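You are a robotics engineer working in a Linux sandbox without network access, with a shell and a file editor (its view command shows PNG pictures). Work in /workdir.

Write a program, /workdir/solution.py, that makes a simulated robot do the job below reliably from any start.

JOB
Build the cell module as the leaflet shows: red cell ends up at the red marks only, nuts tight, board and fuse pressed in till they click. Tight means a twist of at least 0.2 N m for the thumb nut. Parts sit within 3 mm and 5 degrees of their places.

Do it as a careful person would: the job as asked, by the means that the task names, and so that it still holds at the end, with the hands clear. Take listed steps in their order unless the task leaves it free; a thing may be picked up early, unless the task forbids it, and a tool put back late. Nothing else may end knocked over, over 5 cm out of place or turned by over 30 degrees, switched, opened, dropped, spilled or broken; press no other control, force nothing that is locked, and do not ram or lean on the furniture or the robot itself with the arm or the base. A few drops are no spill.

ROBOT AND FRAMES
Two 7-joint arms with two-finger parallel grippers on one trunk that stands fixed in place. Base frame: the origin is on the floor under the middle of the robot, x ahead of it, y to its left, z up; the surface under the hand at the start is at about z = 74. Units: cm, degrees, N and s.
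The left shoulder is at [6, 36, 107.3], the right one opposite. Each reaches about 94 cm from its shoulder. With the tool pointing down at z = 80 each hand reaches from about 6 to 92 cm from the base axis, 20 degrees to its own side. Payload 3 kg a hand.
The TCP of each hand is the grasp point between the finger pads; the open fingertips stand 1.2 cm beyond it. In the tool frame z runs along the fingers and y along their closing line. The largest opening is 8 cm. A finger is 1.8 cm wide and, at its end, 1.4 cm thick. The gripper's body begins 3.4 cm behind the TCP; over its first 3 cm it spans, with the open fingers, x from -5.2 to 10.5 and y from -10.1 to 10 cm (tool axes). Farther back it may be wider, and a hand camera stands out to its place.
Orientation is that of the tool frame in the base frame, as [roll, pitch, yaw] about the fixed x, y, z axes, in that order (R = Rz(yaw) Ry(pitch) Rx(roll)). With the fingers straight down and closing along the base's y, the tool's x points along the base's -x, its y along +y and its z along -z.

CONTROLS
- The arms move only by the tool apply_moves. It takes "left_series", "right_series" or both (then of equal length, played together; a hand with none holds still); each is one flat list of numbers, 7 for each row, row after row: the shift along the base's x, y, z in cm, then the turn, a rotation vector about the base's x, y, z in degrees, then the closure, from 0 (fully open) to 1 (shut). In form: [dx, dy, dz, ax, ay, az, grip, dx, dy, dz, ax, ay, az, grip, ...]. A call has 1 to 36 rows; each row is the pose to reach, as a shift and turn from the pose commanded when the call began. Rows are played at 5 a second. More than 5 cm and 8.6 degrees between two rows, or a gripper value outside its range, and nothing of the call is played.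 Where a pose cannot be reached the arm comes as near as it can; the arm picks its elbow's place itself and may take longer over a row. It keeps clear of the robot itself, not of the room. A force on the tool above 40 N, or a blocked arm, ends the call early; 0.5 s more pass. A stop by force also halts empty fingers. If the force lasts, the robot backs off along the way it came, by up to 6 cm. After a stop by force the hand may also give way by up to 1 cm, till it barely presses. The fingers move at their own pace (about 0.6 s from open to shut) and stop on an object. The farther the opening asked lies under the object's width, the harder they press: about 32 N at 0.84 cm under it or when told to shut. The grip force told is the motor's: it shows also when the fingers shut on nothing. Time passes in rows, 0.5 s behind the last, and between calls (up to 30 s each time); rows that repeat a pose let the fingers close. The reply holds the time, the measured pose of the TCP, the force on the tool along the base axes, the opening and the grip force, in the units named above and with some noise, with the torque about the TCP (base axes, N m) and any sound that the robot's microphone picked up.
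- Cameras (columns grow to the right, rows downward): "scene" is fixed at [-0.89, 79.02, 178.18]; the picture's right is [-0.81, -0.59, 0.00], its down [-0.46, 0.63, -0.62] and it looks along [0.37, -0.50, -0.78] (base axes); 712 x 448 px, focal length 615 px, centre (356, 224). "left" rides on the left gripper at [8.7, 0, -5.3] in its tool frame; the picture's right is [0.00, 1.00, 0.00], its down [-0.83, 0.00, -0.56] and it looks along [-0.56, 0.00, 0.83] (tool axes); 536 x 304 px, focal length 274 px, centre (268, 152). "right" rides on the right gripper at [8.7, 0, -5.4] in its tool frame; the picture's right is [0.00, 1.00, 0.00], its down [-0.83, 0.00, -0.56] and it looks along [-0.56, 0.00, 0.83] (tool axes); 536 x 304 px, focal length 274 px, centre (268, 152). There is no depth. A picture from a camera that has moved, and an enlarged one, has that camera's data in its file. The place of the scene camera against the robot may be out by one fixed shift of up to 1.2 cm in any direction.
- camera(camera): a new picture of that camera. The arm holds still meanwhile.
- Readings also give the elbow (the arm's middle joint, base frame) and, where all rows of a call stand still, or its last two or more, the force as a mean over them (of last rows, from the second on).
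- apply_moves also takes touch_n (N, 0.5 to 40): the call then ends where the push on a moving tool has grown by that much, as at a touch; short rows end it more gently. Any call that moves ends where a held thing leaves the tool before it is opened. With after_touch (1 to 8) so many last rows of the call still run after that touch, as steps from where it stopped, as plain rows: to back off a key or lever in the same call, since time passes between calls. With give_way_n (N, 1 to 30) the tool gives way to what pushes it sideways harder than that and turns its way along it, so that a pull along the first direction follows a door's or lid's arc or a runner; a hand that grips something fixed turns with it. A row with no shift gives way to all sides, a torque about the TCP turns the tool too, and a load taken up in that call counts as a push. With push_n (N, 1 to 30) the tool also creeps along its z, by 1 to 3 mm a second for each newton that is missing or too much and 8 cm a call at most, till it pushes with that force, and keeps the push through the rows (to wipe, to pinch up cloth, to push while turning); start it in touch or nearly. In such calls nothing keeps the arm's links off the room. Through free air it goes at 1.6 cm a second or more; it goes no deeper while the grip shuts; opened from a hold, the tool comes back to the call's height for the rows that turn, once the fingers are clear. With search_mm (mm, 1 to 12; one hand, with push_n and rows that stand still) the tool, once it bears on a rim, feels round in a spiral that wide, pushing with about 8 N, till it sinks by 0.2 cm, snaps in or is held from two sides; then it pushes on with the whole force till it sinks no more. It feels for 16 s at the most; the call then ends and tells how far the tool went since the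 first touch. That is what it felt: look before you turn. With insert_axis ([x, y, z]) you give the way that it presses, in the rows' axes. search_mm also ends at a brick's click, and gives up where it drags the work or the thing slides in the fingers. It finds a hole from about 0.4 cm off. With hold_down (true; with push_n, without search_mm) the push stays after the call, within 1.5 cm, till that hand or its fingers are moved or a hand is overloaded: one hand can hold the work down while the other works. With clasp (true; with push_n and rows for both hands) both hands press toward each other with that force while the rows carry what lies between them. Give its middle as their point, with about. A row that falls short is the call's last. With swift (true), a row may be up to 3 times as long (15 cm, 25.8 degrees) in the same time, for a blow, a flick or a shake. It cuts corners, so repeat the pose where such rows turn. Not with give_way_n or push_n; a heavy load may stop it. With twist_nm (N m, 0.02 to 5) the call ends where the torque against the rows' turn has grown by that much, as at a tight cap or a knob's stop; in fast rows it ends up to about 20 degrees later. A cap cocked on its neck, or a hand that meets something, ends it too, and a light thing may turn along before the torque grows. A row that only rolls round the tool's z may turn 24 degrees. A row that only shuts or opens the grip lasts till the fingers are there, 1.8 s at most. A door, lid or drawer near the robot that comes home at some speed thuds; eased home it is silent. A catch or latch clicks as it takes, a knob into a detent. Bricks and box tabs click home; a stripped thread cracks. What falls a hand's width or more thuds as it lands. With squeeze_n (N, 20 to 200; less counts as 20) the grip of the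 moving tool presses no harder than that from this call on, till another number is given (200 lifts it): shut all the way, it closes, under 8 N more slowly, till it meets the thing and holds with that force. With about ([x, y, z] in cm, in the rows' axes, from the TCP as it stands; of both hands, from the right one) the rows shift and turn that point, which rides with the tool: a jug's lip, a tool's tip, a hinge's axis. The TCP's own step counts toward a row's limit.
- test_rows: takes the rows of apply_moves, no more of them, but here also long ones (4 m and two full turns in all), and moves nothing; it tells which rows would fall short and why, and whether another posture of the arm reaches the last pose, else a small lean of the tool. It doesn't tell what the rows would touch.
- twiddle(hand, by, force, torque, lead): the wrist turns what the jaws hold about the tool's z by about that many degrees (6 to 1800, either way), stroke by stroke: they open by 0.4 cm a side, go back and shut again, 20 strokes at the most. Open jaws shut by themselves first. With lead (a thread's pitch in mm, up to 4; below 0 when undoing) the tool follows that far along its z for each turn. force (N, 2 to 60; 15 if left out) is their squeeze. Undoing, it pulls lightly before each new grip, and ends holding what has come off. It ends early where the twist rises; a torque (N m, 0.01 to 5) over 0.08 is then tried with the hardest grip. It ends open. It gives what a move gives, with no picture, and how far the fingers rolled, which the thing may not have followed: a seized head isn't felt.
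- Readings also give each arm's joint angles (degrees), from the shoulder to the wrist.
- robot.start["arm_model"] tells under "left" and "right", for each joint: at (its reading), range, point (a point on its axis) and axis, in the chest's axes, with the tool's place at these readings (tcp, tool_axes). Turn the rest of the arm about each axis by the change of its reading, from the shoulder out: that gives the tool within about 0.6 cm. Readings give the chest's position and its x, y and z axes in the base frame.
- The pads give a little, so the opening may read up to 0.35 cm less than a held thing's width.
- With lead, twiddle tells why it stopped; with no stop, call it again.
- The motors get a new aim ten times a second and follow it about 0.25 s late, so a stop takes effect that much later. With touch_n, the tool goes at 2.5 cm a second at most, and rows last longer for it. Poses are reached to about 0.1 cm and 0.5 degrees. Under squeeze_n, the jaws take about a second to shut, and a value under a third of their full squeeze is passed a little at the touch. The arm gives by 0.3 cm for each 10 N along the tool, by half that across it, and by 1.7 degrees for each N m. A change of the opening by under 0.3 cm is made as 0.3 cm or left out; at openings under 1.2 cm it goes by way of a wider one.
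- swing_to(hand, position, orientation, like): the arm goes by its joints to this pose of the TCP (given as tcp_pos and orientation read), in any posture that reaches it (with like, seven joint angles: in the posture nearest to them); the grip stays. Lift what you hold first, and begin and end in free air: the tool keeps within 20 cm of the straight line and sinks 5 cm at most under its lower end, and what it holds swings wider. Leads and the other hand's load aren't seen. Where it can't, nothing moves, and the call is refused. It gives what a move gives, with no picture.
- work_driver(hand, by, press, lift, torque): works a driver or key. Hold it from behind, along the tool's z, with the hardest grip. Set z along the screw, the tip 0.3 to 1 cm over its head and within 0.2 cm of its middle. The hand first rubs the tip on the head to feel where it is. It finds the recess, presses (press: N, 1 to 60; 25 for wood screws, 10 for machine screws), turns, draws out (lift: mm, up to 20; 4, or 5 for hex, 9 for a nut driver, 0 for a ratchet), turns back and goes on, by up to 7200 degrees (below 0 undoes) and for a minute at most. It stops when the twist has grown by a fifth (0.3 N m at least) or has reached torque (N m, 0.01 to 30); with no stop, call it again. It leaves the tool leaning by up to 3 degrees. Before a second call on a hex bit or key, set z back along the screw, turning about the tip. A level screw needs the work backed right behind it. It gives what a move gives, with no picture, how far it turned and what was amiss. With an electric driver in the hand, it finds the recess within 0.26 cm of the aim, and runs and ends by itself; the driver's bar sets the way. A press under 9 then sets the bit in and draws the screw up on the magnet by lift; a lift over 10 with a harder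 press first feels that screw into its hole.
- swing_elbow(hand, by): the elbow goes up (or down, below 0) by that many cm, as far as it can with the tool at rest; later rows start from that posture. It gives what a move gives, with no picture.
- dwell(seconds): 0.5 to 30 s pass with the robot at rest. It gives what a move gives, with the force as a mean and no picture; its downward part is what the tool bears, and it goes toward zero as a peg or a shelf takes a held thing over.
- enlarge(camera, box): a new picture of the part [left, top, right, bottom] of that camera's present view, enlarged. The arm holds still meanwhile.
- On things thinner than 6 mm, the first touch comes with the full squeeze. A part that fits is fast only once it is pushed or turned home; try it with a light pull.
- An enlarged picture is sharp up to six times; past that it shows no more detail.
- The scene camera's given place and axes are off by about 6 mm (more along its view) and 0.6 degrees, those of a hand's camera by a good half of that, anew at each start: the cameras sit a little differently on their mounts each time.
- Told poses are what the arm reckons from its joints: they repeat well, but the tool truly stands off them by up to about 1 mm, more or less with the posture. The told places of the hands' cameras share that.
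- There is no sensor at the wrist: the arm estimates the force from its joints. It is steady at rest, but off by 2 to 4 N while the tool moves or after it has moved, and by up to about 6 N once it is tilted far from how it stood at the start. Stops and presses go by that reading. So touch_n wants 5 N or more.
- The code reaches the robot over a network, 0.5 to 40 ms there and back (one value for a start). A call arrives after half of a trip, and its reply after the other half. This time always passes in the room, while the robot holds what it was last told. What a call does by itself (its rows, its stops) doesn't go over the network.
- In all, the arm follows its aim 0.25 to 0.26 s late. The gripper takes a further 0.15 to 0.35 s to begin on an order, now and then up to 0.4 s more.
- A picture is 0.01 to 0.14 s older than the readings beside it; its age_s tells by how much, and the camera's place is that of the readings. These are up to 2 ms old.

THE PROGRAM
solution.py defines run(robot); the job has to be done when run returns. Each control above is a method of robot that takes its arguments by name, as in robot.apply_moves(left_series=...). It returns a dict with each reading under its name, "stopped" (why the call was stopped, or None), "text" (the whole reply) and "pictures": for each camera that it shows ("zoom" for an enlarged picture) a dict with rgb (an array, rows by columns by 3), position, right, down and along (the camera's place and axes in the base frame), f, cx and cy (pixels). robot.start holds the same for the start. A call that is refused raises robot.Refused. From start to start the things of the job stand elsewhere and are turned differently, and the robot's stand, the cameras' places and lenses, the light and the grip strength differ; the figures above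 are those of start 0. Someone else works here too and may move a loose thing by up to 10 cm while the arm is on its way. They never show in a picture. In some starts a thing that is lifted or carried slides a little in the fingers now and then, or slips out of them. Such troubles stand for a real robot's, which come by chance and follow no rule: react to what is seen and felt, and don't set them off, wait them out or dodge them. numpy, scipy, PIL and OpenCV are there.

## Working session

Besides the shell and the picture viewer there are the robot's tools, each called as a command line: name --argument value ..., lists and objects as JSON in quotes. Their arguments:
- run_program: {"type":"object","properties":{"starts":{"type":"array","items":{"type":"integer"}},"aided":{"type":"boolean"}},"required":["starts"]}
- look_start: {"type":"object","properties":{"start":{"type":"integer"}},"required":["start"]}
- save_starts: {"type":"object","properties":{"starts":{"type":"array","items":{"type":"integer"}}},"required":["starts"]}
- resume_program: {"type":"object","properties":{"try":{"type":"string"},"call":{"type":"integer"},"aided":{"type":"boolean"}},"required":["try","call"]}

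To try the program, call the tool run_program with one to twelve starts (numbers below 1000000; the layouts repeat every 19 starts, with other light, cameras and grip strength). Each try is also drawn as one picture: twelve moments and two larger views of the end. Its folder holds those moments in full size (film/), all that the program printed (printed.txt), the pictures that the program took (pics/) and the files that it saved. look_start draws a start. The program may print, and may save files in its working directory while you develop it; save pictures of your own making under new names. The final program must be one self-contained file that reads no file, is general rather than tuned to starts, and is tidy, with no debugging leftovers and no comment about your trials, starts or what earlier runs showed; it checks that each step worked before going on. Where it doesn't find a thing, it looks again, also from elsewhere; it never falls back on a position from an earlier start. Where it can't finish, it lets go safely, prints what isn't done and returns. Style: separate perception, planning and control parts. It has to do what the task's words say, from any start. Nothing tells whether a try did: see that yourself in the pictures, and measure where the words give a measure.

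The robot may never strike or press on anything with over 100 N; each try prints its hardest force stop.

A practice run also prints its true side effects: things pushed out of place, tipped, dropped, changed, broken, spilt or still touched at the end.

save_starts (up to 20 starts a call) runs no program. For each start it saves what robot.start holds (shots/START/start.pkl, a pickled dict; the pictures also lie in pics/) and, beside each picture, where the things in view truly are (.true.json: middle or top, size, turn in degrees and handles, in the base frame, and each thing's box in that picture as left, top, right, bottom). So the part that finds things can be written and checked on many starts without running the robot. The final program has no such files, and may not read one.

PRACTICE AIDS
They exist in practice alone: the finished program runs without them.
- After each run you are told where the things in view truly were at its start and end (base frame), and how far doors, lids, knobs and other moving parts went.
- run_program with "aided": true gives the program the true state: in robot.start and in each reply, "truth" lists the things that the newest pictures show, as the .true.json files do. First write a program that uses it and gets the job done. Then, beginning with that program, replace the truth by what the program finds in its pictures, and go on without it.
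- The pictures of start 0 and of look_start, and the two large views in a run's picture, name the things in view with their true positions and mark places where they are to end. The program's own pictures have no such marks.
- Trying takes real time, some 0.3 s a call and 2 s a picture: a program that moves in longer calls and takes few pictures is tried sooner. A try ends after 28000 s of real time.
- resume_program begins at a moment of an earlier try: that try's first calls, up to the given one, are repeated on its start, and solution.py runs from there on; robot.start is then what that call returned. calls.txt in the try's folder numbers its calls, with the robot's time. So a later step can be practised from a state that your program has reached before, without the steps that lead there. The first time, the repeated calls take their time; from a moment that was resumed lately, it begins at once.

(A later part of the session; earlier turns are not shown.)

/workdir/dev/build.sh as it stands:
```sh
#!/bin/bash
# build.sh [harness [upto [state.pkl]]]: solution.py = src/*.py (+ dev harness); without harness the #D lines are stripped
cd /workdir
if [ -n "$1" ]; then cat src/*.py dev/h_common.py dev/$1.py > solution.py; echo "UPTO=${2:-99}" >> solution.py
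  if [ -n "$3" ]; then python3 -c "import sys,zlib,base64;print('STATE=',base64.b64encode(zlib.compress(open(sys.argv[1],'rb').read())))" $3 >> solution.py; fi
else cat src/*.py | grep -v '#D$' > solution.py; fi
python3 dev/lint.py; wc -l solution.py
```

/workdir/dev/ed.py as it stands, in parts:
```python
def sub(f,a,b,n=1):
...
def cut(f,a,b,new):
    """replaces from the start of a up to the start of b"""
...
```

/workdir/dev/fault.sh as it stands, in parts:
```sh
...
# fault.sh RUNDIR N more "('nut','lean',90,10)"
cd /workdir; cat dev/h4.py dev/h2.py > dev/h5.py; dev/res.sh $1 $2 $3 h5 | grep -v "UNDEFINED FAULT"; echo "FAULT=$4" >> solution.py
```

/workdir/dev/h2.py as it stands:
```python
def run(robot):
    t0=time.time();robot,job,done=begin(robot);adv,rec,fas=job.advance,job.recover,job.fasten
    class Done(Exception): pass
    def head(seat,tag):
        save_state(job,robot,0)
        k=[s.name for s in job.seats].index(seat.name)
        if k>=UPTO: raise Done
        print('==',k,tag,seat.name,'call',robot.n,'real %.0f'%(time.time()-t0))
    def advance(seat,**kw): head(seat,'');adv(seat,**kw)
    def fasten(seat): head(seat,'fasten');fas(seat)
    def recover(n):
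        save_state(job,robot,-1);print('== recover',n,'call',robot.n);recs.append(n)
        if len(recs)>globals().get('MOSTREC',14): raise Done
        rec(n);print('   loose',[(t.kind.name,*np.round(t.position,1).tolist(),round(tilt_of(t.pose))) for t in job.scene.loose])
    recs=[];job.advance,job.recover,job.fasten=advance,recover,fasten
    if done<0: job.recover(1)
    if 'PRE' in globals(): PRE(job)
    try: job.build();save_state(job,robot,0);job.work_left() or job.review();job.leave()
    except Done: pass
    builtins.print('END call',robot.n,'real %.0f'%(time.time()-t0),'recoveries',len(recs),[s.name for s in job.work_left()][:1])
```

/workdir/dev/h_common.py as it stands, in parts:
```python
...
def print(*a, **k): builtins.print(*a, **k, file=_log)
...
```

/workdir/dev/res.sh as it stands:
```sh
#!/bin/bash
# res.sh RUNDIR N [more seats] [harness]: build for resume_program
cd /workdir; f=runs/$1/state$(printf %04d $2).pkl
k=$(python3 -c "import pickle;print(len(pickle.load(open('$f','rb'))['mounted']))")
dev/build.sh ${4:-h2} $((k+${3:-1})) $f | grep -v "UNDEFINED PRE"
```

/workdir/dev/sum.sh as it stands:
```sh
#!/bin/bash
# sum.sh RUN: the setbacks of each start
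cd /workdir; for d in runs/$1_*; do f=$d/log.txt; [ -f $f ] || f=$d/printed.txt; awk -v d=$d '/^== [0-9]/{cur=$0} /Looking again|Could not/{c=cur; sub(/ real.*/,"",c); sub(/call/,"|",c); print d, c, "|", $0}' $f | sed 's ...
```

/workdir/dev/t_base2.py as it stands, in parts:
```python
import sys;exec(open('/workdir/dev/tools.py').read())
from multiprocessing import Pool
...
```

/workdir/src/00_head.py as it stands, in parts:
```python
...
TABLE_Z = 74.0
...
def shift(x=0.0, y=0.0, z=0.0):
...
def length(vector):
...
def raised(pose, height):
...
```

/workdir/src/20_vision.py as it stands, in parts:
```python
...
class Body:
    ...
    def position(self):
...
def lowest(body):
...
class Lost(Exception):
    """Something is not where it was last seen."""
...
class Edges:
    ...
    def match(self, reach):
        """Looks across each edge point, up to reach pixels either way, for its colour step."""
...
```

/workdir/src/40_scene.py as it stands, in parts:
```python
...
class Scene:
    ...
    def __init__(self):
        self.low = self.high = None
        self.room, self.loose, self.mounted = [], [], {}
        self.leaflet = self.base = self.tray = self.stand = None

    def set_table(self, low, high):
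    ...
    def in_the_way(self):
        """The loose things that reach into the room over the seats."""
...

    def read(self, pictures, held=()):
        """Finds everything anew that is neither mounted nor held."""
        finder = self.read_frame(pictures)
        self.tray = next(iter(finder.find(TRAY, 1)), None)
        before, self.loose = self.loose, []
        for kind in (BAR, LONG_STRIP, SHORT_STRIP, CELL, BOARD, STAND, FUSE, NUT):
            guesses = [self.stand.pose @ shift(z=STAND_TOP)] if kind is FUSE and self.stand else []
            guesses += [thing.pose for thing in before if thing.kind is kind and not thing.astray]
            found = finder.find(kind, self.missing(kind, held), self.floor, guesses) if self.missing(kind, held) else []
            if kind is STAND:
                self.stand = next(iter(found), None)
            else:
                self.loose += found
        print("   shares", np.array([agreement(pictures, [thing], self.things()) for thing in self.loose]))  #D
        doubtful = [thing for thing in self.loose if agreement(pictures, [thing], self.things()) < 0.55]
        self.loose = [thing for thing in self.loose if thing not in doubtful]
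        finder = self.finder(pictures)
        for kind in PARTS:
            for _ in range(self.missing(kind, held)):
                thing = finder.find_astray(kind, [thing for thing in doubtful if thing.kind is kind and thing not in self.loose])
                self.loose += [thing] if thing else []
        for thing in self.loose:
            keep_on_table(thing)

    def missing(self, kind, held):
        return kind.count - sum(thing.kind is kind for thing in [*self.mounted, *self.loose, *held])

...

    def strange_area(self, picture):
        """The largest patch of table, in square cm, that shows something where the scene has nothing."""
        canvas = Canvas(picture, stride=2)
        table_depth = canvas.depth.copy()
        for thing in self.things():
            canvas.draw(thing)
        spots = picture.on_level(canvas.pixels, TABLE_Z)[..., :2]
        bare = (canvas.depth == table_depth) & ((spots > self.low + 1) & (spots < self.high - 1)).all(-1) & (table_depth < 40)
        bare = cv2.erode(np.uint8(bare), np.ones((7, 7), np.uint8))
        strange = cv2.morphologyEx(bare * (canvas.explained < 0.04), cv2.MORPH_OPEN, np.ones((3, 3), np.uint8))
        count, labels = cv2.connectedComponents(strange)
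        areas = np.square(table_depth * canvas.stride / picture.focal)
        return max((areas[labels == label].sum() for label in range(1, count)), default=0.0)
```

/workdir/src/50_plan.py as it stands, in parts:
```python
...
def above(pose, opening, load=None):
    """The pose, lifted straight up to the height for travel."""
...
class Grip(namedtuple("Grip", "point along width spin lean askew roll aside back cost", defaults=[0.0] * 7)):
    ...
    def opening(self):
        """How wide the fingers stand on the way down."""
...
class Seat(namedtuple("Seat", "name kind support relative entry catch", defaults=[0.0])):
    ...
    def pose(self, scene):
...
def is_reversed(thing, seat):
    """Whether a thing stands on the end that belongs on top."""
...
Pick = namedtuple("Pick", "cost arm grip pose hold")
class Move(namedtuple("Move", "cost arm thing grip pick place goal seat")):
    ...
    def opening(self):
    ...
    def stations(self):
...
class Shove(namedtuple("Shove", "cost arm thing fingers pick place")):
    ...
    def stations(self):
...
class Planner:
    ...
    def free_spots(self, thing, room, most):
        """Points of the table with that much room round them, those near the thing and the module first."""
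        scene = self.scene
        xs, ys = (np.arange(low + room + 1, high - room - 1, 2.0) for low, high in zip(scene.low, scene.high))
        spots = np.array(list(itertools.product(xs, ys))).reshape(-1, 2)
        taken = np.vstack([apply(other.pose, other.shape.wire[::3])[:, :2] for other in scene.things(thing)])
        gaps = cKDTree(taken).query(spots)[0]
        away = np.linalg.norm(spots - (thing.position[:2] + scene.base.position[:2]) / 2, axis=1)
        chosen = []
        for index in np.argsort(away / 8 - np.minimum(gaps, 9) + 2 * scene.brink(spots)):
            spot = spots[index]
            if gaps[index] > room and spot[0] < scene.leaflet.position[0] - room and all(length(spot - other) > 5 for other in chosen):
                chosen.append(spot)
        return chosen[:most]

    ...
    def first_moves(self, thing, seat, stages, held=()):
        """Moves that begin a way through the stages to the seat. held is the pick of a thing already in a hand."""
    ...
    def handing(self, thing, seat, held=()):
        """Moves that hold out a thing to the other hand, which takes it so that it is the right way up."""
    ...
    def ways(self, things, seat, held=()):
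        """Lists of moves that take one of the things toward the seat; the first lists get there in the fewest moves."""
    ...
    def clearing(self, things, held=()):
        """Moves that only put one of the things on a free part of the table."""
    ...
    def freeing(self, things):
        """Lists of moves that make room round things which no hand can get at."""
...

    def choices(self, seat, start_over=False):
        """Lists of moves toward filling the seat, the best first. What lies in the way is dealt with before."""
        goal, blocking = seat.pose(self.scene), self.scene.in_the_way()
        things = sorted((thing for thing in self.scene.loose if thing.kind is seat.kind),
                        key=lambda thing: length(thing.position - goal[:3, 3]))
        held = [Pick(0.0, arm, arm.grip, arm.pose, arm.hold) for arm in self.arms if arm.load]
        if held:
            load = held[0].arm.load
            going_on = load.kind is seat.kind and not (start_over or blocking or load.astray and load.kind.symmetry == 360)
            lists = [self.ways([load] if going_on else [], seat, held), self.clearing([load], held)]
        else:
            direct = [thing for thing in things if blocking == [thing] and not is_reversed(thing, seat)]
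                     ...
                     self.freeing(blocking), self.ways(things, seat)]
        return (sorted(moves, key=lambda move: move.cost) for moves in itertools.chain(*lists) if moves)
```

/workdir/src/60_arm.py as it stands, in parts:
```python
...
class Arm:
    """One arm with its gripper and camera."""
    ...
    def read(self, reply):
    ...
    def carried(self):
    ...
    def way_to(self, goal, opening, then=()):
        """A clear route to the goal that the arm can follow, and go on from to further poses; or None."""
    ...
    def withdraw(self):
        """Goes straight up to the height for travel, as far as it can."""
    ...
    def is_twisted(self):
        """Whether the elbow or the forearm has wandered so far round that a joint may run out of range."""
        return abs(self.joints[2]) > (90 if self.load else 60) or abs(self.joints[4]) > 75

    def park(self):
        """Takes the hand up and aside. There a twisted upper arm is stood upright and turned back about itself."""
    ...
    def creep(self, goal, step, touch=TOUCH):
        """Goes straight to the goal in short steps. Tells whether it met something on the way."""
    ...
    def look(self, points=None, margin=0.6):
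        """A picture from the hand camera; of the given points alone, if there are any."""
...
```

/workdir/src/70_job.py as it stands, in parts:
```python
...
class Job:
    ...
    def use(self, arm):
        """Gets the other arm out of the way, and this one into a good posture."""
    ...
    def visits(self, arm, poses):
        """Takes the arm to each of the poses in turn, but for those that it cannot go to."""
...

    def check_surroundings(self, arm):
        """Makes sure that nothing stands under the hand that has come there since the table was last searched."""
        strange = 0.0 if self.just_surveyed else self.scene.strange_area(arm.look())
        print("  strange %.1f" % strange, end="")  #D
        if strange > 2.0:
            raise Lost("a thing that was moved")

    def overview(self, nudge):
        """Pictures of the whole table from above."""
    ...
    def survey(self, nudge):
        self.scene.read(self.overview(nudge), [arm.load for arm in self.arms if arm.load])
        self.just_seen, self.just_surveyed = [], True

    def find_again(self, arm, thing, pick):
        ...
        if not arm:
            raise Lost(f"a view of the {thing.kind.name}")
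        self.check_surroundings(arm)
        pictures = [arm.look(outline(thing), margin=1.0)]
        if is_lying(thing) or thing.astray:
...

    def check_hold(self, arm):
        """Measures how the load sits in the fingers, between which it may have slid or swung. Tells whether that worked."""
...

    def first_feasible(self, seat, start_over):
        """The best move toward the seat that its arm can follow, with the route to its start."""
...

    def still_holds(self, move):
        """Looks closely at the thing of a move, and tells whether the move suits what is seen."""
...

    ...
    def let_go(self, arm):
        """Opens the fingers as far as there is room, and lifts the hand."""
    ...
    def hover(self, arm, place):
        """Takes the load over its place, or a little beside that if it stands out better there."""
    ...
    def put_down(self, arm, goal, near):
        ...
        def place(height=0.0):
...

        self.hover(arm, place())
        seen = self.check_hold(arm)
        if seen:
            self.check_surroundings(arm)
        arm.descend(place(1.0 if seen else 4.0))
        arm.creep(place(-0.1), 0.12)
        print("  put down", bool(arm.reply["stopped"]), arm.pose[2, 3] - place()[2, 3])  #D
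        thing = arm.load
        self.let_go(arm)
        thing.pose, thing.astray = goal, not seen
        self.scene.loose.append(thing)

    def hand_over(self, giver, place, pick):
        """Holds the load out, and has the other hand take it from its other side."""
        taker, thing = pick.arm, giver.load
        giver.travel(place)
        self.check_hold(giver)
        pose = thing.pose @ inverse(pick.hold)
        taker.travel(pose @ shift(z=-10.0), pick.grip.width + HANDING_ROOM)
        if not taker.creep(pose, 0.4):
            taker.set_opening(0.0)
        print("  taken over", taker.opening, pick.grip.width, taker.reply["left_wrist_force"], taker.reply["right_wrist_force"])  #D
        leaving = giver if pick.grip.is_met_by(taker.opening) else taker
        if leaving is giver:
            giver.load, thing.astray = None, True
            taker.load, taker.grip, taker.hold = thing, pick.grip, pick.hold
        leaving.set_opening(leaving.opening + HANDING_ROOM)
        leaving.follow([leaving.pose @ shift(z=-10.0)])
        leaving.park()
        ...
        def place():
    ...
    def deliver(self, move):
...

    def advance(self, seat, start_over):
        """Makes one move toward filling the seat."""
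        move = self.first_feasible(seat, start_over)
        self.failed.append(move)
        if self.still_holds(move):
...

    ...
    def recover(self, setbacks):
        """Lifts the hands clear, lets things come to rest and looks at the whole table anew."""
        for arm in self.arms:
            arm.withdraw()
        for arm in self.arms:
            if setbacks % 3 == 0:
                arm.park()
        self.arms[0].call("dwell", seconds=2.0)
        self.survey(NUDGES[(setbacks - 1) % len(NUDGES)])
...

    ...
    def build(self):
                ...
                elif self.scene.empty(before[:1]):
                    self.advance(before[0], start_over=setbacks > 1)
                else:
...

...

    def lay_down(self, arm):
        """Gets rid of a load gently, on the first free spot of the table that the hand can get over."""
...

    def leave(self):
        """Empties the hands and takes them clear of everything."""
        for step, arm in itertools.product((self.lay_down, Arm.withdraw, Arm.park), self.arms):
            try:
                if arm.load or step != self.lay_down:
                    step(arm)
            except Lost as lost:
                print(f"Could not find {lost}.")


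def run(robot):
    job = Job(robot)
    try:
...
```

```bash
cd /workdir && python3 - <<'E'
import glob,re,numpy as np
for d in sorted(glob.glob('/workdir/runs/07[05]_start*')):
    rows=[]
    for l in open(d+'/joints.txt'):
        m=re.match(r'(\d+) (\w+) (\w+) (\[.*?\]) (\[.*?\]) (\[.*?\]) (\[.*?\])',l)
        rows.append((int(m[1]),m[3],eval(m[4]),eval(m[6])))
    j5=[(n,s,round(j[4]),round(j[2])) for n,s,j,p in rows if abs(j[4])>75]
    print(d[-11:],len(rows),'max j5',max(abs(r[2][4]) for r in rows),'max j3',max(abs(r[2][2]) for r in rows),len(j5),j5[:1],j5[-1:])
E
grep -B12 -A3 "seat of the second nut" runs/070_start64/log.txt runs/075_start71/log.txt | cut -c1-260
```

```text
070_start55 597 max j5 71.0 max j3 92.0 0 [] []
070_start56 477 max j5 133.4 max j3 69.3 10 [(412, 'right', 109, 30)] [(773, 'right', -132, -16)]
070_start57 498 max j5 87.1 max j3 83.7 10 [(432, 'right', -77, 17)] [(809, 'right', 78, 29)]
070_start58 586 max j5 79.3 max j3 112.2 8 [(469, 'left', -75, -4)] [(918, 'right', -79, 10)]
070_start59 516 max j5 89.4 max j3 47.4 18 [(413, 'left', -83, 23)] [(851, 'right', 84, -15)]
070_start60 547 max j5 97.2 max j3 92.6 5 [(870, 'left', -88, -2)] [(874, 'left', -96, -6)]
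070_start61 504 max j5 60.5 max j3 44.9 0 [] []
070_start62 523 max j5 42.4 max j3 53.4 0 [] []
070_start63 554 max j5 70.0 max j3 62.0 0 [] []
070_start64 556 max j5 94.6 max j3 68.5 6 [(681, 'right', 82, 58)] [(688, 'right', 76, 56)]
070_start65 604 max j5 93.2 max j3 118.4 9 [(422, 'left', -76, 21)] [(891, 'right', 80, 33)]
070_start66 466 max j5 72.1 max j3 43.4 0 [] []
075_start67 504 max j5 74.5 max j3 73.7 0 [] []
075_start68 548 max j5 76.0 max j3 47.5 3 [(398, 'left', -76, 17)] [(400, 'left', -76, 17)]
075_start69 527 max j5 86.1 max j3 34.1 9 [(399, 'right', 81, 2)] [(852, 'right', 85, 2)]
075_start70 505 max j5 54.6 max j3 56.0 0 [] []
075_start71 537 max j5 151.0 max j3 48.3 19 [(860, 'right', 138, 0)] [(885, 'right', 76, 11)]
075_start72 509 max j5 78.3 max j3 46.9 6 [(824, 'right', 78, 0)] [(830, 'right', 76, 14)]
075_start73 547 max j5 42.4 max j3 96.3 0 [] []
075_start74 542 max j5 72.0 max j3 51.5 0 [] []
075_start75 497 max j5 118.3 max j3 64.9 5 [(417, 'right', 104, 38)] [(421, 'right', 117, 30)]
075_start76 242 max j5 164.9 max j3 97.3 28 [(381, 'left', 91, 11)] [(482, 'left', 106, -82)]
075_start77 516 max j5 81.8 max j3 99.1 1 [(770, 'right', -82, 15)] [(770, 'right', -82, 15)]
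075_start78 532 max j5 86.7 max j3 46.3 16 [(419, 'left', -81, 20)] [(871, 'right', 82, 18)]
runs/070_start64/log.txt-  [120]  inspect 2 0.77 nut [ 0.01 -0.03 -0.05 -0.21 -0.45  0.25]
runs/070_start64/log.txt-== 17  second nut call 589 real 605
runs/070_start64/log.txt-  strange 0.0  [121]  look nut 3 share 0.84 [-0.23 -0.2  -0.13] [46.54 -2.24 74.02] 6 [1.02]
runs/070_start64/log.txt-  gripped right 2.49 [0.  0.  1.4] None [2.5 0.  0.  0.  0.  0.  0.  0. ] [ 0.01 -0.03  0.02]
runs/070_start64/log.txt-  [122]  place clamp bar 2 0.82 [ 0.04 -0.09  0.06 -0.01  0.02 -0.02]
runs/070_start64/log.txt-  [123]  hold 0.43 [ 0.03 -0.    0.11] [-0.01 -0.01  0.  ]
runs/070_start64/log.txt-  [124]  [125]  [126]  [127]  [128]  [129]  [130]  [131]  hold 0.53 [ 0.25 -0.01  0.29] [ 0.01 -0.77 -0.  ]
runs/070_start64/log.txt-   call 621 apply_moves STOP stopped in row 4 (right hand): touch | sound None
runs/070_start64/log.txt-  seat True 1.01 [-0.7, -0.3, -2.2] [-0.08  0.03]
runs/070_start64/log.txt-   call 622 apply_moves STOP stopped in row 8 (right hand): it sank and bears again, or is held from two sides; the commanded pose is now the measured one | sound None
runs/070_start64/log.txt-   push 10.0 False [ 58.94 -10.63  84.89] [0.0, 0.6, -0.8] 
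runs/070_start64/log.txt-  felt -0.27 [0.0, 0.6, -0.8] [-0.15 -0.05]
runs/070_start64/log.txt:Looking again for the seat of the second nut.
runs/070_start64/log.txt-== recover 2 call 622
runs/070_start64/log.txt-   shares [0.75 0.85]
runs/070_start64/log.txt-   loose [('board', 70.2, -22.0, 74.0, 0), ('fuse', 83.1, -25.6, 74.4, 91)]
--
runs/075_start71/log.txt-   screw 1260.0 720.0 6 [45.59  5.83 85.14] -13.7
runs/075_start71/log.txt-   screw 540.0 540.0 5 [45.54  5.76 85.06] -13.5
runs/075_start71/log.txt-  [87]  inspect 2 0.77 nut [-0.01  0.13 -0.28 -0.04 -0.06 -0.  ]
runs/075_start71/log.txt-== 17  second nut call 591 real 1032
runs/075_start71/log.txt-  strange 0.0  [88]  look nut 1 share 0.86 [-0.05 -0.16  0.01] [34.48  2.17 73.96] 0 [0.94]
runs/075_start71/log.txt-  gripped right 2.45 [0.  0.  1.4] None [ 2.5 30.   0.   0.   0.   0.   0.   0. ] [ 0.06  0.01 -0.  ]
runs/075_start71/log.txt-  [89]  place clamp bar 2 0.74 [-0.04 -0.01  0.03 -0.01 -0.   -0.18]
runs/075_start71/log.txt-  [90]  hold 0.89 [ 0.02 -0.    0.02] [ 0.01 -0.8  -0.01]
runs/075_start71/log.txt-   call 615 apply_moves STOP stopped in row 6 (right hand): touch | sound None
runs/075_start71/log.txt-  seat True 1.26 [-0.8, -0.7, 1.8] [ 0.01 -0.02]
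runs/075_start71/log.txt-   push 10.0 False [ 46.78 -14.94  85.43] [-3.9, 0.6, 13.9] 
runs/075_start71/log.txt-  felt 0.65 [0.0, 3.2, 1.4] [-0.42 -0.48]
runs/075_start71/log.txt:Looking again for the seat of the second nut.
runs/075_start71/log.txt-== recover 2 call 619
runs/075_start71/log.txt-   unwind right [15.5, 0.0, -32.5, 112.0, 0.1, 68.0, -16.8]
runs/075_start71/log.txt-   shares [0.86 0.96]
```

```bash
cd /workdir && python3 - <<'E'
import glob,re
for d in sorted(glob.glob('/workdir/runs/0[4-7]*_start*')):
    try: L=open(d+'/log.txt').read().split('\n')
    except: continue
    side=None
    for l in L:
        if '== ' in l or 'seat ' in l or 'put down' in l or 'Looking' in l: side=None; head=l
        m=re.search(r'gripped (\w+)',l)
        if m: side=m[1]
        if side and 'unwind '+side in l: print(d[-11:],head[:40],l)
E
sed -n '/== 17  second nut call 591/,/== 18/p' runs/075_start71/log.txt | cut -c1-200 | tail -32; grep -h -A3 "seat True" runs/07[05]_*/log.txt | grep felt | cut -c1-100
```

```text
053_start37 == 15  clamp bar call 571 real 40    unwind right [-37.9, -0.1, 20.8, 112.1, 0.4, 67.8, -17.1]
061_start43 == 15  clamp bar call 562 real 497    unwind right [-47.7, 0.2, 30.8, 111.8, 0.1, 68.2, -16.8]
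070_start64 == 17  second nut call 662 real 672    unwind right [-52.9, -0.1, 35.8, 112.1, 0.3, 68.0, -17.4]
070_start65 == 18  board call 866 real 995    unwind right [-37.8, 0.1, 20.8, 111.6, 0.1, 68.5, -17.2]
   screw 1980 720.0 6 [ 46.61 -15.    85.35] -45.5
   screw 1260.0 720.0 6 [ 46.58 -15.03  85.3 ] -44.6
   screw 540.0 540.0 5 [ 46.59 -15.02  85.18] -44.7
  [95]  inspect 2 0.66 nut [ 0.06 -0.   -0.08 -0.14  0.31 -0.03]
== 16 fasten first nut call 693 real 1318
  [96]  place clamp bar 2 0.82 [-0.   -0.    0.02  0.    0.    0.01]
   wring 80 {'twist_nm': 0.18000000000000002} 28.7 2.45 False [-3.5, 0.8, 0.7] -0.030000000000001137
   wring 80 {'twist_nm': 0.18000000000000002} 28.7 2.48 False [-4.5, 1.2, 2.4] -0.05000000000001137
   call 714 apply_moves STOP stopped in row 3 (right hand): the torque grew by the amount asked; the commanded pose is now the measured one | sound None
   wring 80 {'twist_nm': 0.18000000000000002} 29.2 2.48 True [-1.5, -0.2, 1.7] 0.029999999999986926
   call 718 apply_moves STOP stopped in row 3 (right hand): the torque grew by the amount asked; the commanded pose is now the measured one | sound None
   wring 80 {'twist_nm': 0.18000000000000002} 29.2 2.48 True [0.6, -0.9, 0.7] 0.04999999999999716
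   wring 40 {'twist_nm': 0.4} 28.8 2.48 False [-0.6, -0.1, 1.6] 0.04999999999999716
   wring 40 {'twist_nm': 0.4} 29.1 2.48 False [-1.2, 1.5, 1.8] -0.10999999999999943
  [97]  place clamp bar 2 0.81 [ 0.04  0.05 -0.03 -0.    0.01 -0.06]
   wring 80 {'twist_nm': 0.18000000000000002} 28.6 2.48 False [0.0, 0.8, 1.8] -0.04999999999999716
   call 745 apply_moves STOP stopped in row 6 (right hand): the torque grew by the amount asked; the commanded pose is now the measured one | sound None
   wring 80 {'twist_nm': 0.18000000000000002} 29.4 2.45 True [-0.1, -0.3, 2.9] -0.010000000000005116
   call 749 apply_moves STOP stopped in row 3 (right hand): the torque grew by the amount asked; the commanded pose is now the measured one | sound None
   wring 80 {'twist_nm': 0.18000000000000002} 28.7 2.48 True [-0.8, -0.3, 1.8] -0.010000000000005116
   wring 80 {'push_n': 15.0} 28.9 2.48 False [-1.5, -2.3, 14.0] -0.030000000000001137
   wring 40 {'twist_nm': 0.4} 28.7 2.45 False [-0.4, 0.5, 1.1] -0.01999999999999602
   wring 40 {'twist_nm': 0.4} 29.3 2.45 False [1.0, -0.3, 2.3] 0.030000000000001137
  [98]  place clamp bar 2 0.80 [-0.09  0.05 -0.   -0.   -0.   -0.3 ]
   wring 80 {'twist_nm': 0.18000000000000002} 28.7 2.51 False [0.0, 0.6, 0.8] -0.06999999999999318
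   call 782 apply_moves STOP stopped in row 3 (right hand): the torque grew by the amount asked; the commanded pose is now the measured one | sound None
   wring 80 {'twist_nm': 0.18000000000000002} 29.5 2.48 True [-0.2, -1.0, 1.1] -0.010000000000005116
   call 786 apply_moves STOP stopped in row 3 (right hand): the torque grew by the amount asked; the commanded pose is now the measured one | sound None
   wring 80 {'twist_nm': 0.18000000000000002} 29.0 2.48 True [0.4, 0.2, 1.3] 0.010000000000005116
   wring 40 {'twist_nm': 0.4} 28.5 2.45 False [0.9, 0.4, 0.4] -0.04000000000000625
   wring 40 {'twist_nm': 0.4} 29.1 2.45 False [1.4, 0.8, 2.1] 0.01999999999999602
== 18  board call 796 real 1478
  felt 0.08 [-0.5, -3.5, -1.4] [ 0.22 -0.22]
  felt 0.63 [1.9, 0.9, 0.7] [-0.02 -0.12]
  felt 0.08 [0.9, 3.2, -0.5] [-0.06 -0.22]
  felt 0.63 [2.5, -0.9, 0.1] [-0.03  0.12]
  felt 0.63 [2.5, 0.2, 1.4] [-0.09 -0.12]
  felt -0.12 [5.1, -1.5, 2.9] [-0.14  0.19]
  felt 0.58 [-0.6, 0.3, 1.1] [-0.1   0.05]
  felt 0.57 [-0.7, 1.0, 2.5] [-0.07  0.06]
  felt -0.27 [0.0, 0.6, -0.8] [-0.15 -0.05]
  felt 0.60 [1.0, 0.3, 1.3] [-0.03  0.06]
  felt 0.59 [0.9, 1.0, 2.0] [-0.09 -0.04]
  felt 0.55 [0.1, -0.4, 2.0] [-0.2  -0.02]
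  felt 0.61 [1.5, -0.3, 2.7] [-0.09 -0.03]
  felt 0.10 [3.1, 1.1, 3.6] [-0.05 -0.32]
  felt 0.61 [-1.2, 1.2, 1.6] [-0.08  0.01]
  felt 0.65 [-0.5, 0.1, 1.6] [-0.1  -0.06]
  felt 0.61 [-0.7, 1.4, -0.9] [-0.02  0.12]
  felt 0.65 [0.0, 3.2, 1.4] [-0.42 -0.48]
  felt 0.60 [-1.3, 0.4, 2.2] [-0.02 -0.13]
  felt -0.03 [-1.7, 1.4, 1.7] [ 0.01 -0.18]
  felt 0.64 [-0.1, 0.2, 0.2] [-0.2  -0.22]
  felt 0.81 [0.2, -1.2, 0.2] [-0.02 -0.24]
  felt -0.19 [-1.6, 2.3, -2.7] [ 0.16 -0.08]
  felt 0.58 [-1.2, 0.7, -1.5] [-0.05 -0.17]
  felt 0.41 [-3.8, 0.3, -0.2] [ 0.15 -0.13]
  felt 0.44 [-1.1, 1.0, -0.7] [-0.28 -0.12]
```

```bash
cd /workdir && cp -r src src_bak_079 && python3 - <<'E'
import sys;sys.path.insert(0,'/workdir/dev');from ed import *
# scene
sub('40','''        self.room, self.loose, self.mounted = [], [], {}
''','''        self.room, self.loose, self.mounted = [], [], {}
        self.shunned = []  # spots of the table on which a thing could not be put down
''')
sub('40','''    def read(self, pictures, held=()):
        """Finds everything anew that is neither mounted nor held."""''','''    def read(self, pictures):
        """Finds everything anew that is not mounted."""''')
sub('40','before, self.loose = self.loose, []','before, self.loose, self.shunned = self.loose, [], []')
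sub('40','self.missing(kind, held), self.floor, guesses) if self.missing(kind, held) else []','self.missing(kind), self.floor, guesses) if self.missing(kind) else []')
sub('40','range(self.missing(kind, held))','range(self.missing(kind))')
sub('40','def missing(self, kind, held):','def missing(self, kind):')
sub('40','[*self.mounted, *self.loose, *held])','[*self.mounted, *self.loose])')
sub('40','''    def strange_area(self, picture):
        """The largest patch of table, in square cm, that shows something where the scene has nothing."""''','''    def strange_area(self, picture, middle, radius):
        """The largest patch of table round a point, in square cm, that shows something where the scene has nothing."""''')
sub('40','''        bare = cv2.erode(np.uint8(bare), np.ones((7, 7), np.uint8))
''','''        bare = cv2.erode(np.uint8(bare), np.ones((7, 7), np.uint8)) * (np.linalg.norm(spots - middle[:2], axis=-1) < radius)
''')
# planner
sub('50','''            spot = spots[index]
            if gaps[index] > room and spot[0] < scene.leaflet.position[0] - room and all(length(spot - other) > 5 for other in chosen):
''','''            spot = spots[index]
            apart = all(length(spot - other) > 5 for other in chosen) and all(length(spot - other) > 12 for other in scene.shunned)
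            if apart and gaps[index] > room and spot[0] < scene.leaflet.position[0] - room:
''')
cut('50','    def choices(self','        return (sorted(moves','''    def held(self):
        return [Pick(0.0, arm, arm.grip, arm.pose, arm.hold) for arm in self.arms if arm.load]

    def choices(self, seat):
        """Lists of moves toward filling the seat, the best first. What lies in the way is dealt with before."""
        goal, blocking, held = seat.pose(self.scene), self.scene.in_the_way(), self.held()
        things = sorted((thing for thing in self.scene.loose if thing.kind is seat.kind),
                        key=lambda thing: length(thing.position - goal[:3, 3]))
        if held:
            load = held[0].arm.load
            going_on = load.kind is seat.kind and not (blocking or load.astray and load.kind.symmetry == 360)
            return itertools.chain(self.ways([load] if going_on else [], seat, held), self.clearing([load], held))
        direct = [thing for thing in things if blocking == [thing] and not is_reversed(thing, seat)]
        return itertools.chain((self.first_moves(thing, seat, ()) for thing in direct), self.clearing(blocking),
                               (self.handing(thing, seat) for thing in things if thing in blocking),
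                               self.freeing(blocking), self.ways(things, seat))
''')
E
tail -8 src/50_plan.py; cat dev/ed.py
```

```text
            load = held[0].arm.load
            going_on = load.kind is seat.kind and not (blocking or load.astray and load.kind.symmetry == 360)
            return itertools.chain(self.ways([load] if going_on else [], seat, held), self.clearing([load], held))
        direct = [thing for thing in things if blocking == [thing] and not is_reversed(thing, seat)]
        return itertools.chain((self.first_moves(thing, seat, ()) for thing in direct), self.clearing(blocking),
                               (self.handing(thing, seat) for thing in things if thing in blocking),
                               self.freeing(blocking), self.ways(things, seat))
        return (sorted(moves, key=lambda move: move.cost) for moves in itertools.chain(*lists) if moves)
def sub(f,a,b,n=1):
    f='/workdir/'+(f if '/' in f else 'src/'+[x for x in __import__('os').listdir('/workdir/src') if x.startswith(f)][0])
    s=open(f).read(); assert s.count(a)==n or (n==0 and a in s),(f,a,s.count(a)); open(f,'w').write(s.replace(a,b))
def cut(f,a,b,new):
    """replaces from the start of a up to the start of b"""
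    f='/workdir/'+(f if '/' in f else 'src/'+[x for x in __import__('os').listdir('/workdir/src') if x.startswith(f)][0])
    s=open(f).read(); assert s.count(a)==1,(f,a,s.count(a)); i=s.index(a); j=s.index(b,i+1) if b else len(s); open(f,'w').write(s[:i]+new+s[j:])
```

```bash
cd /workdir && python3 - <<'E'
import sys;sys.path.insert(0,'/workdir/dev');from ed import *
sub('50','''        return (sorted(moves, key=lambda move: move.cost) for moves in itertools.chain(*lists) if moves)
''','')
sub('60','''        return abs(self.joints[2]) > (90 if self.load else 60) or abs(self.joints[4]) > 75
''','''        most = (90, 130) if self.load else (60, 75)
        return abs(self.joints[2]) > most[0] or abs(self.joints[4]) > most[1]
''')
sub('70','''    def check_surroundings(self, arm):
        """Makes sure that nothing stands under the hand that has come there since the table was last searched."""
        strange = 0.0 if self.just_surveyed else self.scene.strange_area(arm.look())
''','''    def check_surroundings(self, arm, middle, radius):
        """Makes sure that nothing has come near a point since the table was last searched."""
        strange = 0.0 if self.just_surveyed else self.scene.strange_area(arm.look(), middle, radius)
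''')
sub('70','''        self.scene.read(self.overview(nudge), [arm.load for arm in self.arms if arm.load])
''','''        self.scene.read(self.overview(nudge))
''')
sub('70','''        self.check_surroundings(arm)
        pictures = [arm''','''        self.check_surroundings(arm, thing.position, 40.0)
        pictures = [arm''')
cut('70','    def first_feasible','    def still_holds','''    def first_feasible(self, choices):
        """The best move that its arm can follow, from the first list that has one; or None."""
        for moves in choices:
            moves = sorted(moves, key=lambda move: move.cost)
            for move in moves[:3] + moves[3:60:6]:
                first, *others = move.stations()
                if self.use(move.arm).way_to(first, move.opening(), then=others):
                    return move
                self.failed.append(move)
        return None

''')
sub('70','''        self.hover(arm, place())
        seen = self.check_hold(arm)
        if seen:
            self.check_surroundings(arm)
''','''        thing = arm.load
        self.scene.shunned.append(goal[:2, 3])
        self.hover(arm, place())
        seen = self.check_hold(arm)
        if seen:
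            self.check_surroundings(arm, goal[:3, 3], length(thing.shape.high[:2]) + 8.0)
''')
sub('70','''        thing = arm.load
        self.let_go(arm)
        thing.pose, thing.astray = goal, not seen
        self.scene.loose.append(thing)
''','''        self.let_go(arm)
        thing.pose, thing.astray = goal, not seen
        self.scene.loose.append(thing)
        self.scene.shunned.pop()

    def lower_as_it_is(self, arm):
        """Lowers the load, however it is turned, onto the first free spot of the table that the hand can get over."""
        over = above(arm.pose, arm.opening, arm.carried())
        spots = self.planner().free_spots(arm.load, 4.0, 20)
        if not any(self.visits(arm, [shift(*(spot - arm.load.position[:2])) @ over for spot in spots])):
            raise Lost(f"a free spot for the {arm.load.kind.name}")
        arm.creep(raised(arm.pose, TABLE_Z - lowest(arm.load)), 0.3)
        self.let_go(arm)

    def set_aside(self, arm):
        """Gets rid of a load gently."""
        planner = self.planner()
        move = self.first_feasible(planner.clearing([arm.load], planner.held()))
        return self.deliver(move) if move else self.lower_as_it_is(arm)
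''')
sub('70','''    def advance(self, seat, start_over):
        """Makes one move toward filling the seat."""
        move = self.first_feasible(seat, start_over)
''','''    def advance(self, seat):
        """Makes one move toward filling the seat."""
        move = self.first_feasible(self.planner().choices(seat))
        if not move:
            raise Lost(f"a way to take the {seat.kind.name}")
''')
sub('70','''        """Lifts the hands clear, lets things come to rest and looks at the whole table anew."""
        for arm in self.arms:
            arm.withdraw()
        for arm in self.arms:
            if setbacks % 3 == 0:
                arm.park()
''','''        """Lifts the hands clear and empties them, lets things come to rest and looks at the whole table anew."""
        for arm in self.arms:
            arm.withdraw()
        for arm in self.arms:
            if setbacks % 3 == 0:
                arm.park()
            if arm.load:
                self.set_aside(arm)
''')
sub('70','self.advance(before[0], start_over=setbacks > 1)','self.advance(before[0])')
cut('70','    def lay_down','def run(','''    def leave(self):
        """Empties the hands and takes them clear of everything."""
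        emptying = (self.set_aside, self.lower_as_it_is)
        for step, arm in itertools.product((Arm.withdraw, *emptying, Arm.park), self.arms):
            try:
                if arm.load or step not in emptying:
                    step(arm)
            except Lost as lost:
                print(f"Could not find {lost}.")


''')
E
grep -n "lay_down\|start_over\|\.choices(\|strange_area\|\.read(pic" src/*.py dev/*.py | grep -v "^dev/old" | head -20; dev/build.sh h2
```

```text
src/40_scene.py:174:    def strange_area(self, picture, middle, radius):
src/70_job.py:49:        strange = 0.0 if self.just_surveyed else self.scene.strange_area(arm.look(), middle, radius)
src/70_job.py:96:        self.scene.read(pictures)
src/70_job.py:380:        move = self.first_feasible(self.planner().choices(seat))
dev/t_plan.py:8:            t0=time.time();ms=next(Planner(S,arms).choices(seat),None)
dev/t_scenes.py:8:    S=Scene();S.read(pics);hi=np.array([max(S.high[0],S.leaflet.position[0]+19.5),S.high[1]])
dev/t_stuck.py:11:    P=Planner(S,arms,[]);ms=next(P.choices(seat),[]);ex=[]
UNDEFINED PRE in run 2614
2634 solution.py
```

```bash
cd /workdir && python3 - <<'E'
import sys;sys.path.insert(0,'/workdir/dev');from ed import *
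sub('70','''            if setbacks % 3 == 0:
                arm.park()
''','''            if setbacks % (5 if arm.load else 3) == 0:
                arm.park()
''')
sub('70','''            except Lost as lost:
                print(f"Could not find {lost}.")
''','''            except Exception as error:  # the other steps have to be tried all the same
                print(f"While clearing up: {error!r}")
''')
sub('dev/h2.py','''    if done<0: job.recover(1)
    if 'PRE' in globals(): PRE(job)
''','''    if done<0:
        for n in range(1,7):
            try: job.recover(n); break
            except Lost as lost: print('Looking again for',lost)
    if 'PRE' in globals(): PRE(job)
''')
E
sed -i 's/Looking again|Could not/Looking again|While clearing/' dev/sum.sh
dev/res.sh 075_start76 388 5
```

```text
2638 solution.py
```

resume_program --try "075_start76" --call 388 --aided true

```text
start 76: the program ran to its end; ended at 1773 s after 543 calls; force stops 0; side effects: none; picture: runs/080_start76/film.png
truly, at the start (base frame, cm): battery base middle [49.6, 2.6, 79.4], turned -89.0 degrees; battery cell middle [46.5, 31.2, 77.9], turned 103.0 degrees; battery cell middle [37.7, 25.0, 77.9], turned 150.0 degrees; battery cell middle [52.3, 28.4, 77.9], turned -163.0 degrees; battery cell middle [41.7, 30.0, 77.9], turned -116.0 degrees; battery cell middle [30.2, 31.5, 77.5], turned -127.0 degrees; battery cell middle [48.3, 23.4, 77.9], turned -22.0 degrees; battery cell middle [36.3, 12.3, 77.5], turned -6.0 degrees; battery cell middle [50.5, 36.2, 77.9], turned 72.0 degrees; battery cell middle [38.6, 21.1, 77.9], turned 119.0 degrees; battery cell middle [54.9, 17.2, 75.0], turned -169.0 degrees; battery cell middle [42.6, 26.1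, 77.9], turned -147.0 degrees; battery cell middle [36.8, 28.9, 77.9], turned -100.0 degrees; battery cell middle [45.6, 35.1, 77.9], turned -53.0 degrees; long contact strip middle [30.3, -1.7, 74.7], turned -97.0 degrees; short contact strip middle [34.2, -21.5, 74.7], turned -88.0 degrees
truly, at the end (base frame, cm): battery base middle [49.6, 2.6, 79.4], turned -89.0 degrees; battery cell middle [47.7, -4.9, 78.2], turned 59.0 degrees; battery cell middle [51.5, 7.6, 78.2], turned 135.0 degrees; battery cell middle [57.5, -6.2, 75.0], turned -180.0 degrees; battery cell middle [47.6, 7.5, 78.2], turned -145.0 degrees; battery cell middle [47.5, 10.0, 78.2], turned -150.0 degrees; battery cell middle [47.6, 2.5, 78.2], turned -54.0 degrees; battery cell middle [51.6, 0.1, 78.2], turned 172.0 degrees; battery cell middle [47.6, 0.1, 78.2], turned 28.0 degrees; battery cell middle [51.5, 2.6, 78.2], turned 105.0 degrees; battery cell middle [51.5, 5.1, 78.2], turned 116.0 degrees; battery cell middle [47.7, -2.4, 78.2], turned -176.0 degrees; battery cell middle [47.6, 5.1, 78.2], turned -129.0 degrees; battery cell middle [51.6, -2.3, 78.2], turned -98.0 degrees; long contact strip middle [30.3, -1.7, 74.7], turned -97.0 degrees; short contact strip middle [34.2, -21.5, 74.7], turned -88.0 degrees
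END call 931 real 1460 recoveries 9 ['cell 1 of the short row']
```

```bash
cd /workdir && cut -c1-230 runs/080_start76/log.txt | grep -v "shares\|^ *\[.*\]$" | head -150
```

```text
== recover 1 call 388
   call 391 test: left hand would fall short: row 6, 7, 8, 9, 10, 11, 12, 13 (row 6: joint 5, 6, 7 at its end (1 is at the shoulder); short by 4.8 cm and 10.0 degrees; another posture of the arm reaches the last pose)
   untangle [51.1   2.94 91.65] [91.0, 45.7, -44.4, 103.1, 151.0, -33.0, -208.3]
   untangle [51.04  3.13 93.35] [91.7, 43.0, -44.9, 104.4, 149.4, -33.3, -208.3]
   untangle [51.06  3.26 94.47] [92.8, 41.6, -45.9, 105.5, 148.0, -33.2, -207.7]
   untangle [51.07  3.37 95.59] [93.5, 39.7, -46.6, 106.5, 146.9, -33.0, -207.4]
   untangle [51.01  3.47 96.75] [94.2, 37.8, -47.1, 107.4, 145.6, -33.1, -207.3]
   untangle [51.05  3.64 97.82] [96.1, 37.1, -49.5, 108.0, 146.2, -32.7, -208.5]
   untangle [50.98  3.74 98.98] [96.6, 35.4, -49.9, 108.4, 145.2, -33.4, -208.3]
   untangle [50.97  3.82 99.97] [98.3, 34.2, -51.4, 109.5, 143.6, -32.9, -207.2]
   untangle [ 51.02   3.84 101.09] [98.8, 32.5, -51.8, 109.8, 142.4, -33.3, -207.3]
   untangle [ 50.98   3.91 101.62] [100.4, 32.6, -53.7, 110.2, 142.8, -32.9, -207.5]
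   untangle [ 50.99   3.91 102.21] [100.6, 31.5, -53.8, 110.3, 142.1, -33.2, -207.8]
   untangle [ 50.98   3.98 103.24] [101.8, 29.8, -54.8, 111.1, 140.6, -33.0, -207.1]
   untangle [ 51.03   3.94 103.78] [103.7, 30.5, -57.6, 110.6, 143.4, -32.5, -209.6]
   untangle [ 50.98   3.94 104.25] [104.2, 30.3, -58.0, 110.6, 142.7, -33.0, -209.3]
   untangle [ 50.99   3.94 104.86] [105.0, 29.2, -58.6, 111.1, 141.8, -32.8, -209.1]
   untangle [ 50.98   3.9  105.75] [106.1, 28.3, -59.5, 111.3, 140.4, -33.0, -208.5]
   untangle [ 51.01   3.84 106.27] [106.4, 27.7, -59.8, 111.2, 140.0, -33.3, -208.3]
   untangle [ 51.01   3.82 107.08] [107.9, 27.0, -61.1, 111.7, 138.6, -33.1, -207.2]
   untangle [ 51.05   3.83 107.6 ] [108.7, 26.1, -61.7, 112.0, 137.8, -33.0, -206.9]
   untangle [ 51.09   3.69 108.33] [110.8, 26.6, -64.4, 111.8, 139.1, -32.4, -208.4]
   untangle [ 52.7   13.48 109.04] [126.6, 16.3, -84.0, 128.1, 119.2, -27.4, -196.4]
   untangle [ 54.38  23.35 109.63] [144.1, 18.4, -113.4, 137.2, 115.2, -16.6, -200.3]
   untangle [ 56.08  33.19 110.24] [138.5, 25.6, -122.9, 144.9, 99.3, -0.5, -191.2]
   untangle [ 57.75  43.01 110.9 ] [119.9, 29.2, -122.3, 143.3, 99.6, 15.4, -199.9]
   untangle [ 59.21  52.33 111.46] [110.5, 20.4, -125.5, 137.7, 94.3, 19.2, -207.3]
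   unwind left [110.5, 20.4, -125.5, 137.7, 94.3, 19.2, -207.3]
  strange 0.0  put down False 0.10490124623551367
   loose [('clamp bar', 45.0, -22.1, 74.0, 0), ('long strip', 30.4, -1.7, 74.0, 0), ('short strip', 34.3, -21.5, 74.0, 0), ('cell', 35.9, -39.4, 75.1, 92), ('cell', 56.2, 6.8, 75.0, 89), ('cell', 55.0, 17.3, 75.0, 90), ('cell', 38
== 8  cell 5 of the short row call 455 real 66
  strange 0.0  [2]  look cell 3 share 0.78 [-0.1   0.01 -0.11] [ 35.81 -39.39  75.01] 90 [0.55]
  gripped left 0.0 [0.  0.  2.4] 2 [  2.1 180.  -30.    0.    0.    0.    0.    0. ] [ 0.05  0.04 -0.07]
Looking again for the cell.
== recover 1 call 474
   loose [('clamp bar', 44.9, -22.1, 74.0, 0), ('long strip', 30.4, -1.7, 74.0, 0), ('short strip', 34.3, -21.5, 74.0, 0), ('cell', 44.4, -46.2, 75.1, 92), ('cell', 56.2, 6.7, 75.1, 89), ('cell', 55.0, 17.3, 75.0, 89), ('cell', 38
== 8  cell 5 of the short row call 498 real 102
  strange 0.0  [3]  look cell 3 share 0.92 [-0.09  0.02 -0.02] [ 44.35 -46.18  75.1 ] 90 [0.66]
  gripped right 7.02 [0. 0. 0.] 2 [ 7.  90.  -0.   0.  -0.  -0.   0.   0.8] [0.03 0.03 0.02]
  strange 0.0  put down False -0.017828449703131355
== 8  cell 5 of the short row call 522 real 173
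  strange 0.0  [5]  look cell 3 share 0.82 [-0.06 -0.02  0.03] [ 53.94 -37.02  75.08] 89 [0.59]
  gripped right 2.04 [0.  0.  2.4] 2 [  2.1 180.  -30.    0.    0.    0.    0.    0. ] [0.01 0.01 0.05]
  strange 0.0   call 545 apply_moves STOP stopped in row 10 (right hand): touch | sound None
  put down True 0.11838258115281519
== 8  cell 5 of the short row call 547 real 191
  strange 0.0  [7]  look cell 1 share 0.89 [ 0.01  0.16 -0.01] [ 52.01 -28.84  77.48] 0 [0.39]
  gripped right 2.04 [0.  0.  3.4] None [ 2.1 60.   0.   0.   0.   0.   0.   0. ] [-0.02  0.01  0.  ]
   call 568 apply_moves STOP stopped in row 8 (right hand): touch | sound None
  seat True -0.11 [-0.6, 1.6, 1.0] [-0.01 -0.  ]
== 9  cell 4 of the short row call 571 real 209
   unwind right [-41.8, 0.1, 24.8, 111.9, -0.1, 68.0, -16.8]
  strange 0.0  [12]  look cell 1 share 0.90 [-0.11 -0.08 -0.02] [38.56 21.18 77.88] 180 [0.44]
  gripped left 2.04 [ 0.   0.  -3.4] None [  2.1 -75.    0.    0.    0.    0.    0.    0. ] [-0.02 -0.02  0.03]
   call 596 apply_moves STOP stopped in row 8 (left hand): touch | sound None
  seat True -0.10 [0.9, 0.1, -1.1] [ 0.05 -0.02]
== 10  cell 3 of the short row call 599 real 230
  strange 0.0  [17]  look cell 3 share 0.85 [-0.12 -0.04  0.01] [54.87 17.25 75.05] 90 [0.61]
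  gripped right 7.04 [0. 0. 0.] 2 [ 7.  90.  -0.   0.  -5.  -0.   0.   1.4] [ 0.03 -0.02 -0.05]
   call 626 apply_moves STOP stopped in row 33 (right hand): touch | sound None
  put down True 0.29298533804490035
== 10  cell 3 of the short row call 628 real 300
  strange 0.0  [27]  look cell 3 share 0.75 [0.07 0.05 0.02] [ 54.07 -36.95  75.06] 89 [0.6]
  gripped right 2.04 [0.  0.  2.4] 2 [  2.1 180.  -30.    0.    0.    0.    0.    0. ] [ 0.05 -0.02  0.03]
  strange 0.0   call 651 apply_moves STOP stopped in row 9 (right hand): touch | sound None
  put down True 0.13192166423465324
== 10  cell 3 of the short row call 653 real 318
  strange 0.0  [29]  look cell 1 share 0.89 [-0.07  0.02 -0.02] [ 51.93 -28.98  77.47] 0 [0.4]
  gripped right 2.05 [0.  0.  3.4] None [ 2.1 60.   0.   0.   0.   0.   0.   0. ] [ 0.   -0.04 -0.02]
   call 674 apply_moves STOP stopped in row 9 (right hand): touch | sound None
  seat True -0.07 [0.3, 0.2, -0.2] [0.01 0.02]
== 11  cell 2 of the short row call 677 real 335
  strange 0.0  [34]  look cell 1 share 0.78 [-0.05 -0.04 -0.02] [37.68 25.08 77.89] 180 [0.4]
  gripped left 2.05 [ 0.   0.  -3.4] None [  2.1 -75.    0.    0.    0.    0.    0.    0. ] [ 0.03  0.04 -0.02]
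   call 701 apply_moves STOP stopped in row 8 (left hand): touch | sound None
  seat True 0.04 [-0.7, -0.1, -0.9] [-0.03  0.02]
== 12  cell 1 of the short row call 704 real 354
  strange 0.0  [39]  look cell 3 share 0.63 [-0.18 -0.06  0.03] [56.    6.68 75.09] 90 [0.53]
== 12  cell 1 of the short row call 715 real 498
   unwind left [16.9, 0.0, -33.9, 111.9, -0.1, 68.2, -17.1]
  shoved 8.0 [55.58 15.16 79.13] [55.05  0.17 79.13] [55.07  0.58 79.13]
Looking again for the cell, which had to be pushed free.
== recover 1 call 728
   loose [('clamp bar', 44.9, -22.1, 74.0, 1), ('long strip', 30.4, -1.7, 74.0, 0), ('short strip', 34.3, -21.5, 74.0, 0), ('cell', 57.6, -6.1, 75.0, 90), ('board', 66.5, -30.8, 74.1, 0), ('fuse', 57.7, -25.2, 74.6, 91), ('nut', 3
== 12  cell 1 of the short row call 755 real 644
Looking again for a way to take the cell.
== recover 2 call 755
   loose [('clamp bar', 45.0, -22.1, 74.0, 1), ('long strip', 30.4, -1.7, 74.0, 0), ('short strip', 34.3, -21.5, 74.0, 0), ('cell', 57.6, -6.1, 75.0, 90), ('board', 66.5, -30.9, 74.0, 0), ('fuse', 57.7, -25.2, 74.6, 90), ('nut', 3
== 12  cell 1 of the short row call 782 real 775
Looking again for a way to take the cell.
== recover 3 call 782
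   loose [('clamp bar', 44.9, -22.1, 74.0, 1), ('long strip', 30.4, -1.7, 74.0, 0), ('short strip', 34.3, -21.5, 74.0, 0), ('cell', 57.6, -6.1, 75.0, 90), ('board', 66.5, -30.8, 74.0, 0), ('fuse', 57.7, -25.2, 74.5, 90), ('nut', 3
== 12  cell 1 of the short row call 812 real 896
Looking again for a way to take the cell.
== recover 4 call 812
   loose [('clamp bar', 44.9, -22.1, 74.0, 1), ('long strip', 30.4, -1.7, 74.0, 0), ('short strip', 34.3, -21.5, 74.0, 0), ('cell', 57.6, -6.1, 75.0, 90), ('board', 66.5, -30.8, 74.0, 0), ('fuse', 57.7, -25.2, 74.6, 90), ('nut', 3
== 12  cell 1 of the short row call 839 real 1007
Looking again for a way to take the cell.
== recover 5 call 839
   loose [('clamp bar', 45.0, -22.1, 74.0, 1), ('long strip', 30.4, -1.7, 74.0, 0), ('short strip', 34.3, -21.5, 74.0, 0), ('cell', 57.6, -6.1, 75.0, 89), ('board', 66.5, -30.8, 74.1, 0), ('fuse', 57.7, -25.2, 74.6, 91), ('nut', 3
== 12  cell 1 of the short row call 866 real 1120
Looking again for a way to take the cell.
== recover 6 call 866
   loose [('clamp bar', 44.9, -22.1, 74.0, 0), ('long strip', 30.4, -1.7, 74.0, 0), ('short strip', 34.3, -21.5, 74.0, 0), ('cell', 57.6, -6.1, 75.0, 90), ('board', 66.5, -30.8, 74.1, 0), ('fuse', 57.7, -25.2, 74.6, 89), ('nut', 3
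== 12  cell 1 of the short row call 896 real 1238
Looking again for a way to take the cell.
== recover 7 call 896
   loose [('clamp bar', 44.9, -22.1, 74.0, 0), ('long strip', 30.4, -1.7, 74.0, 0), ('short strip', 34.3, -21.5, 74.0, 0), ('cell', 57.6, -6.1, 75.0, 90), ('board', 66.5, -30.8, 74.1, 0), ('fuse', 57.7, -25.2, 74.6, 90), ('nut', 3
== 12  cell 1 of the short row call 923 real 1356
Looking again for a way to take the cell.
```

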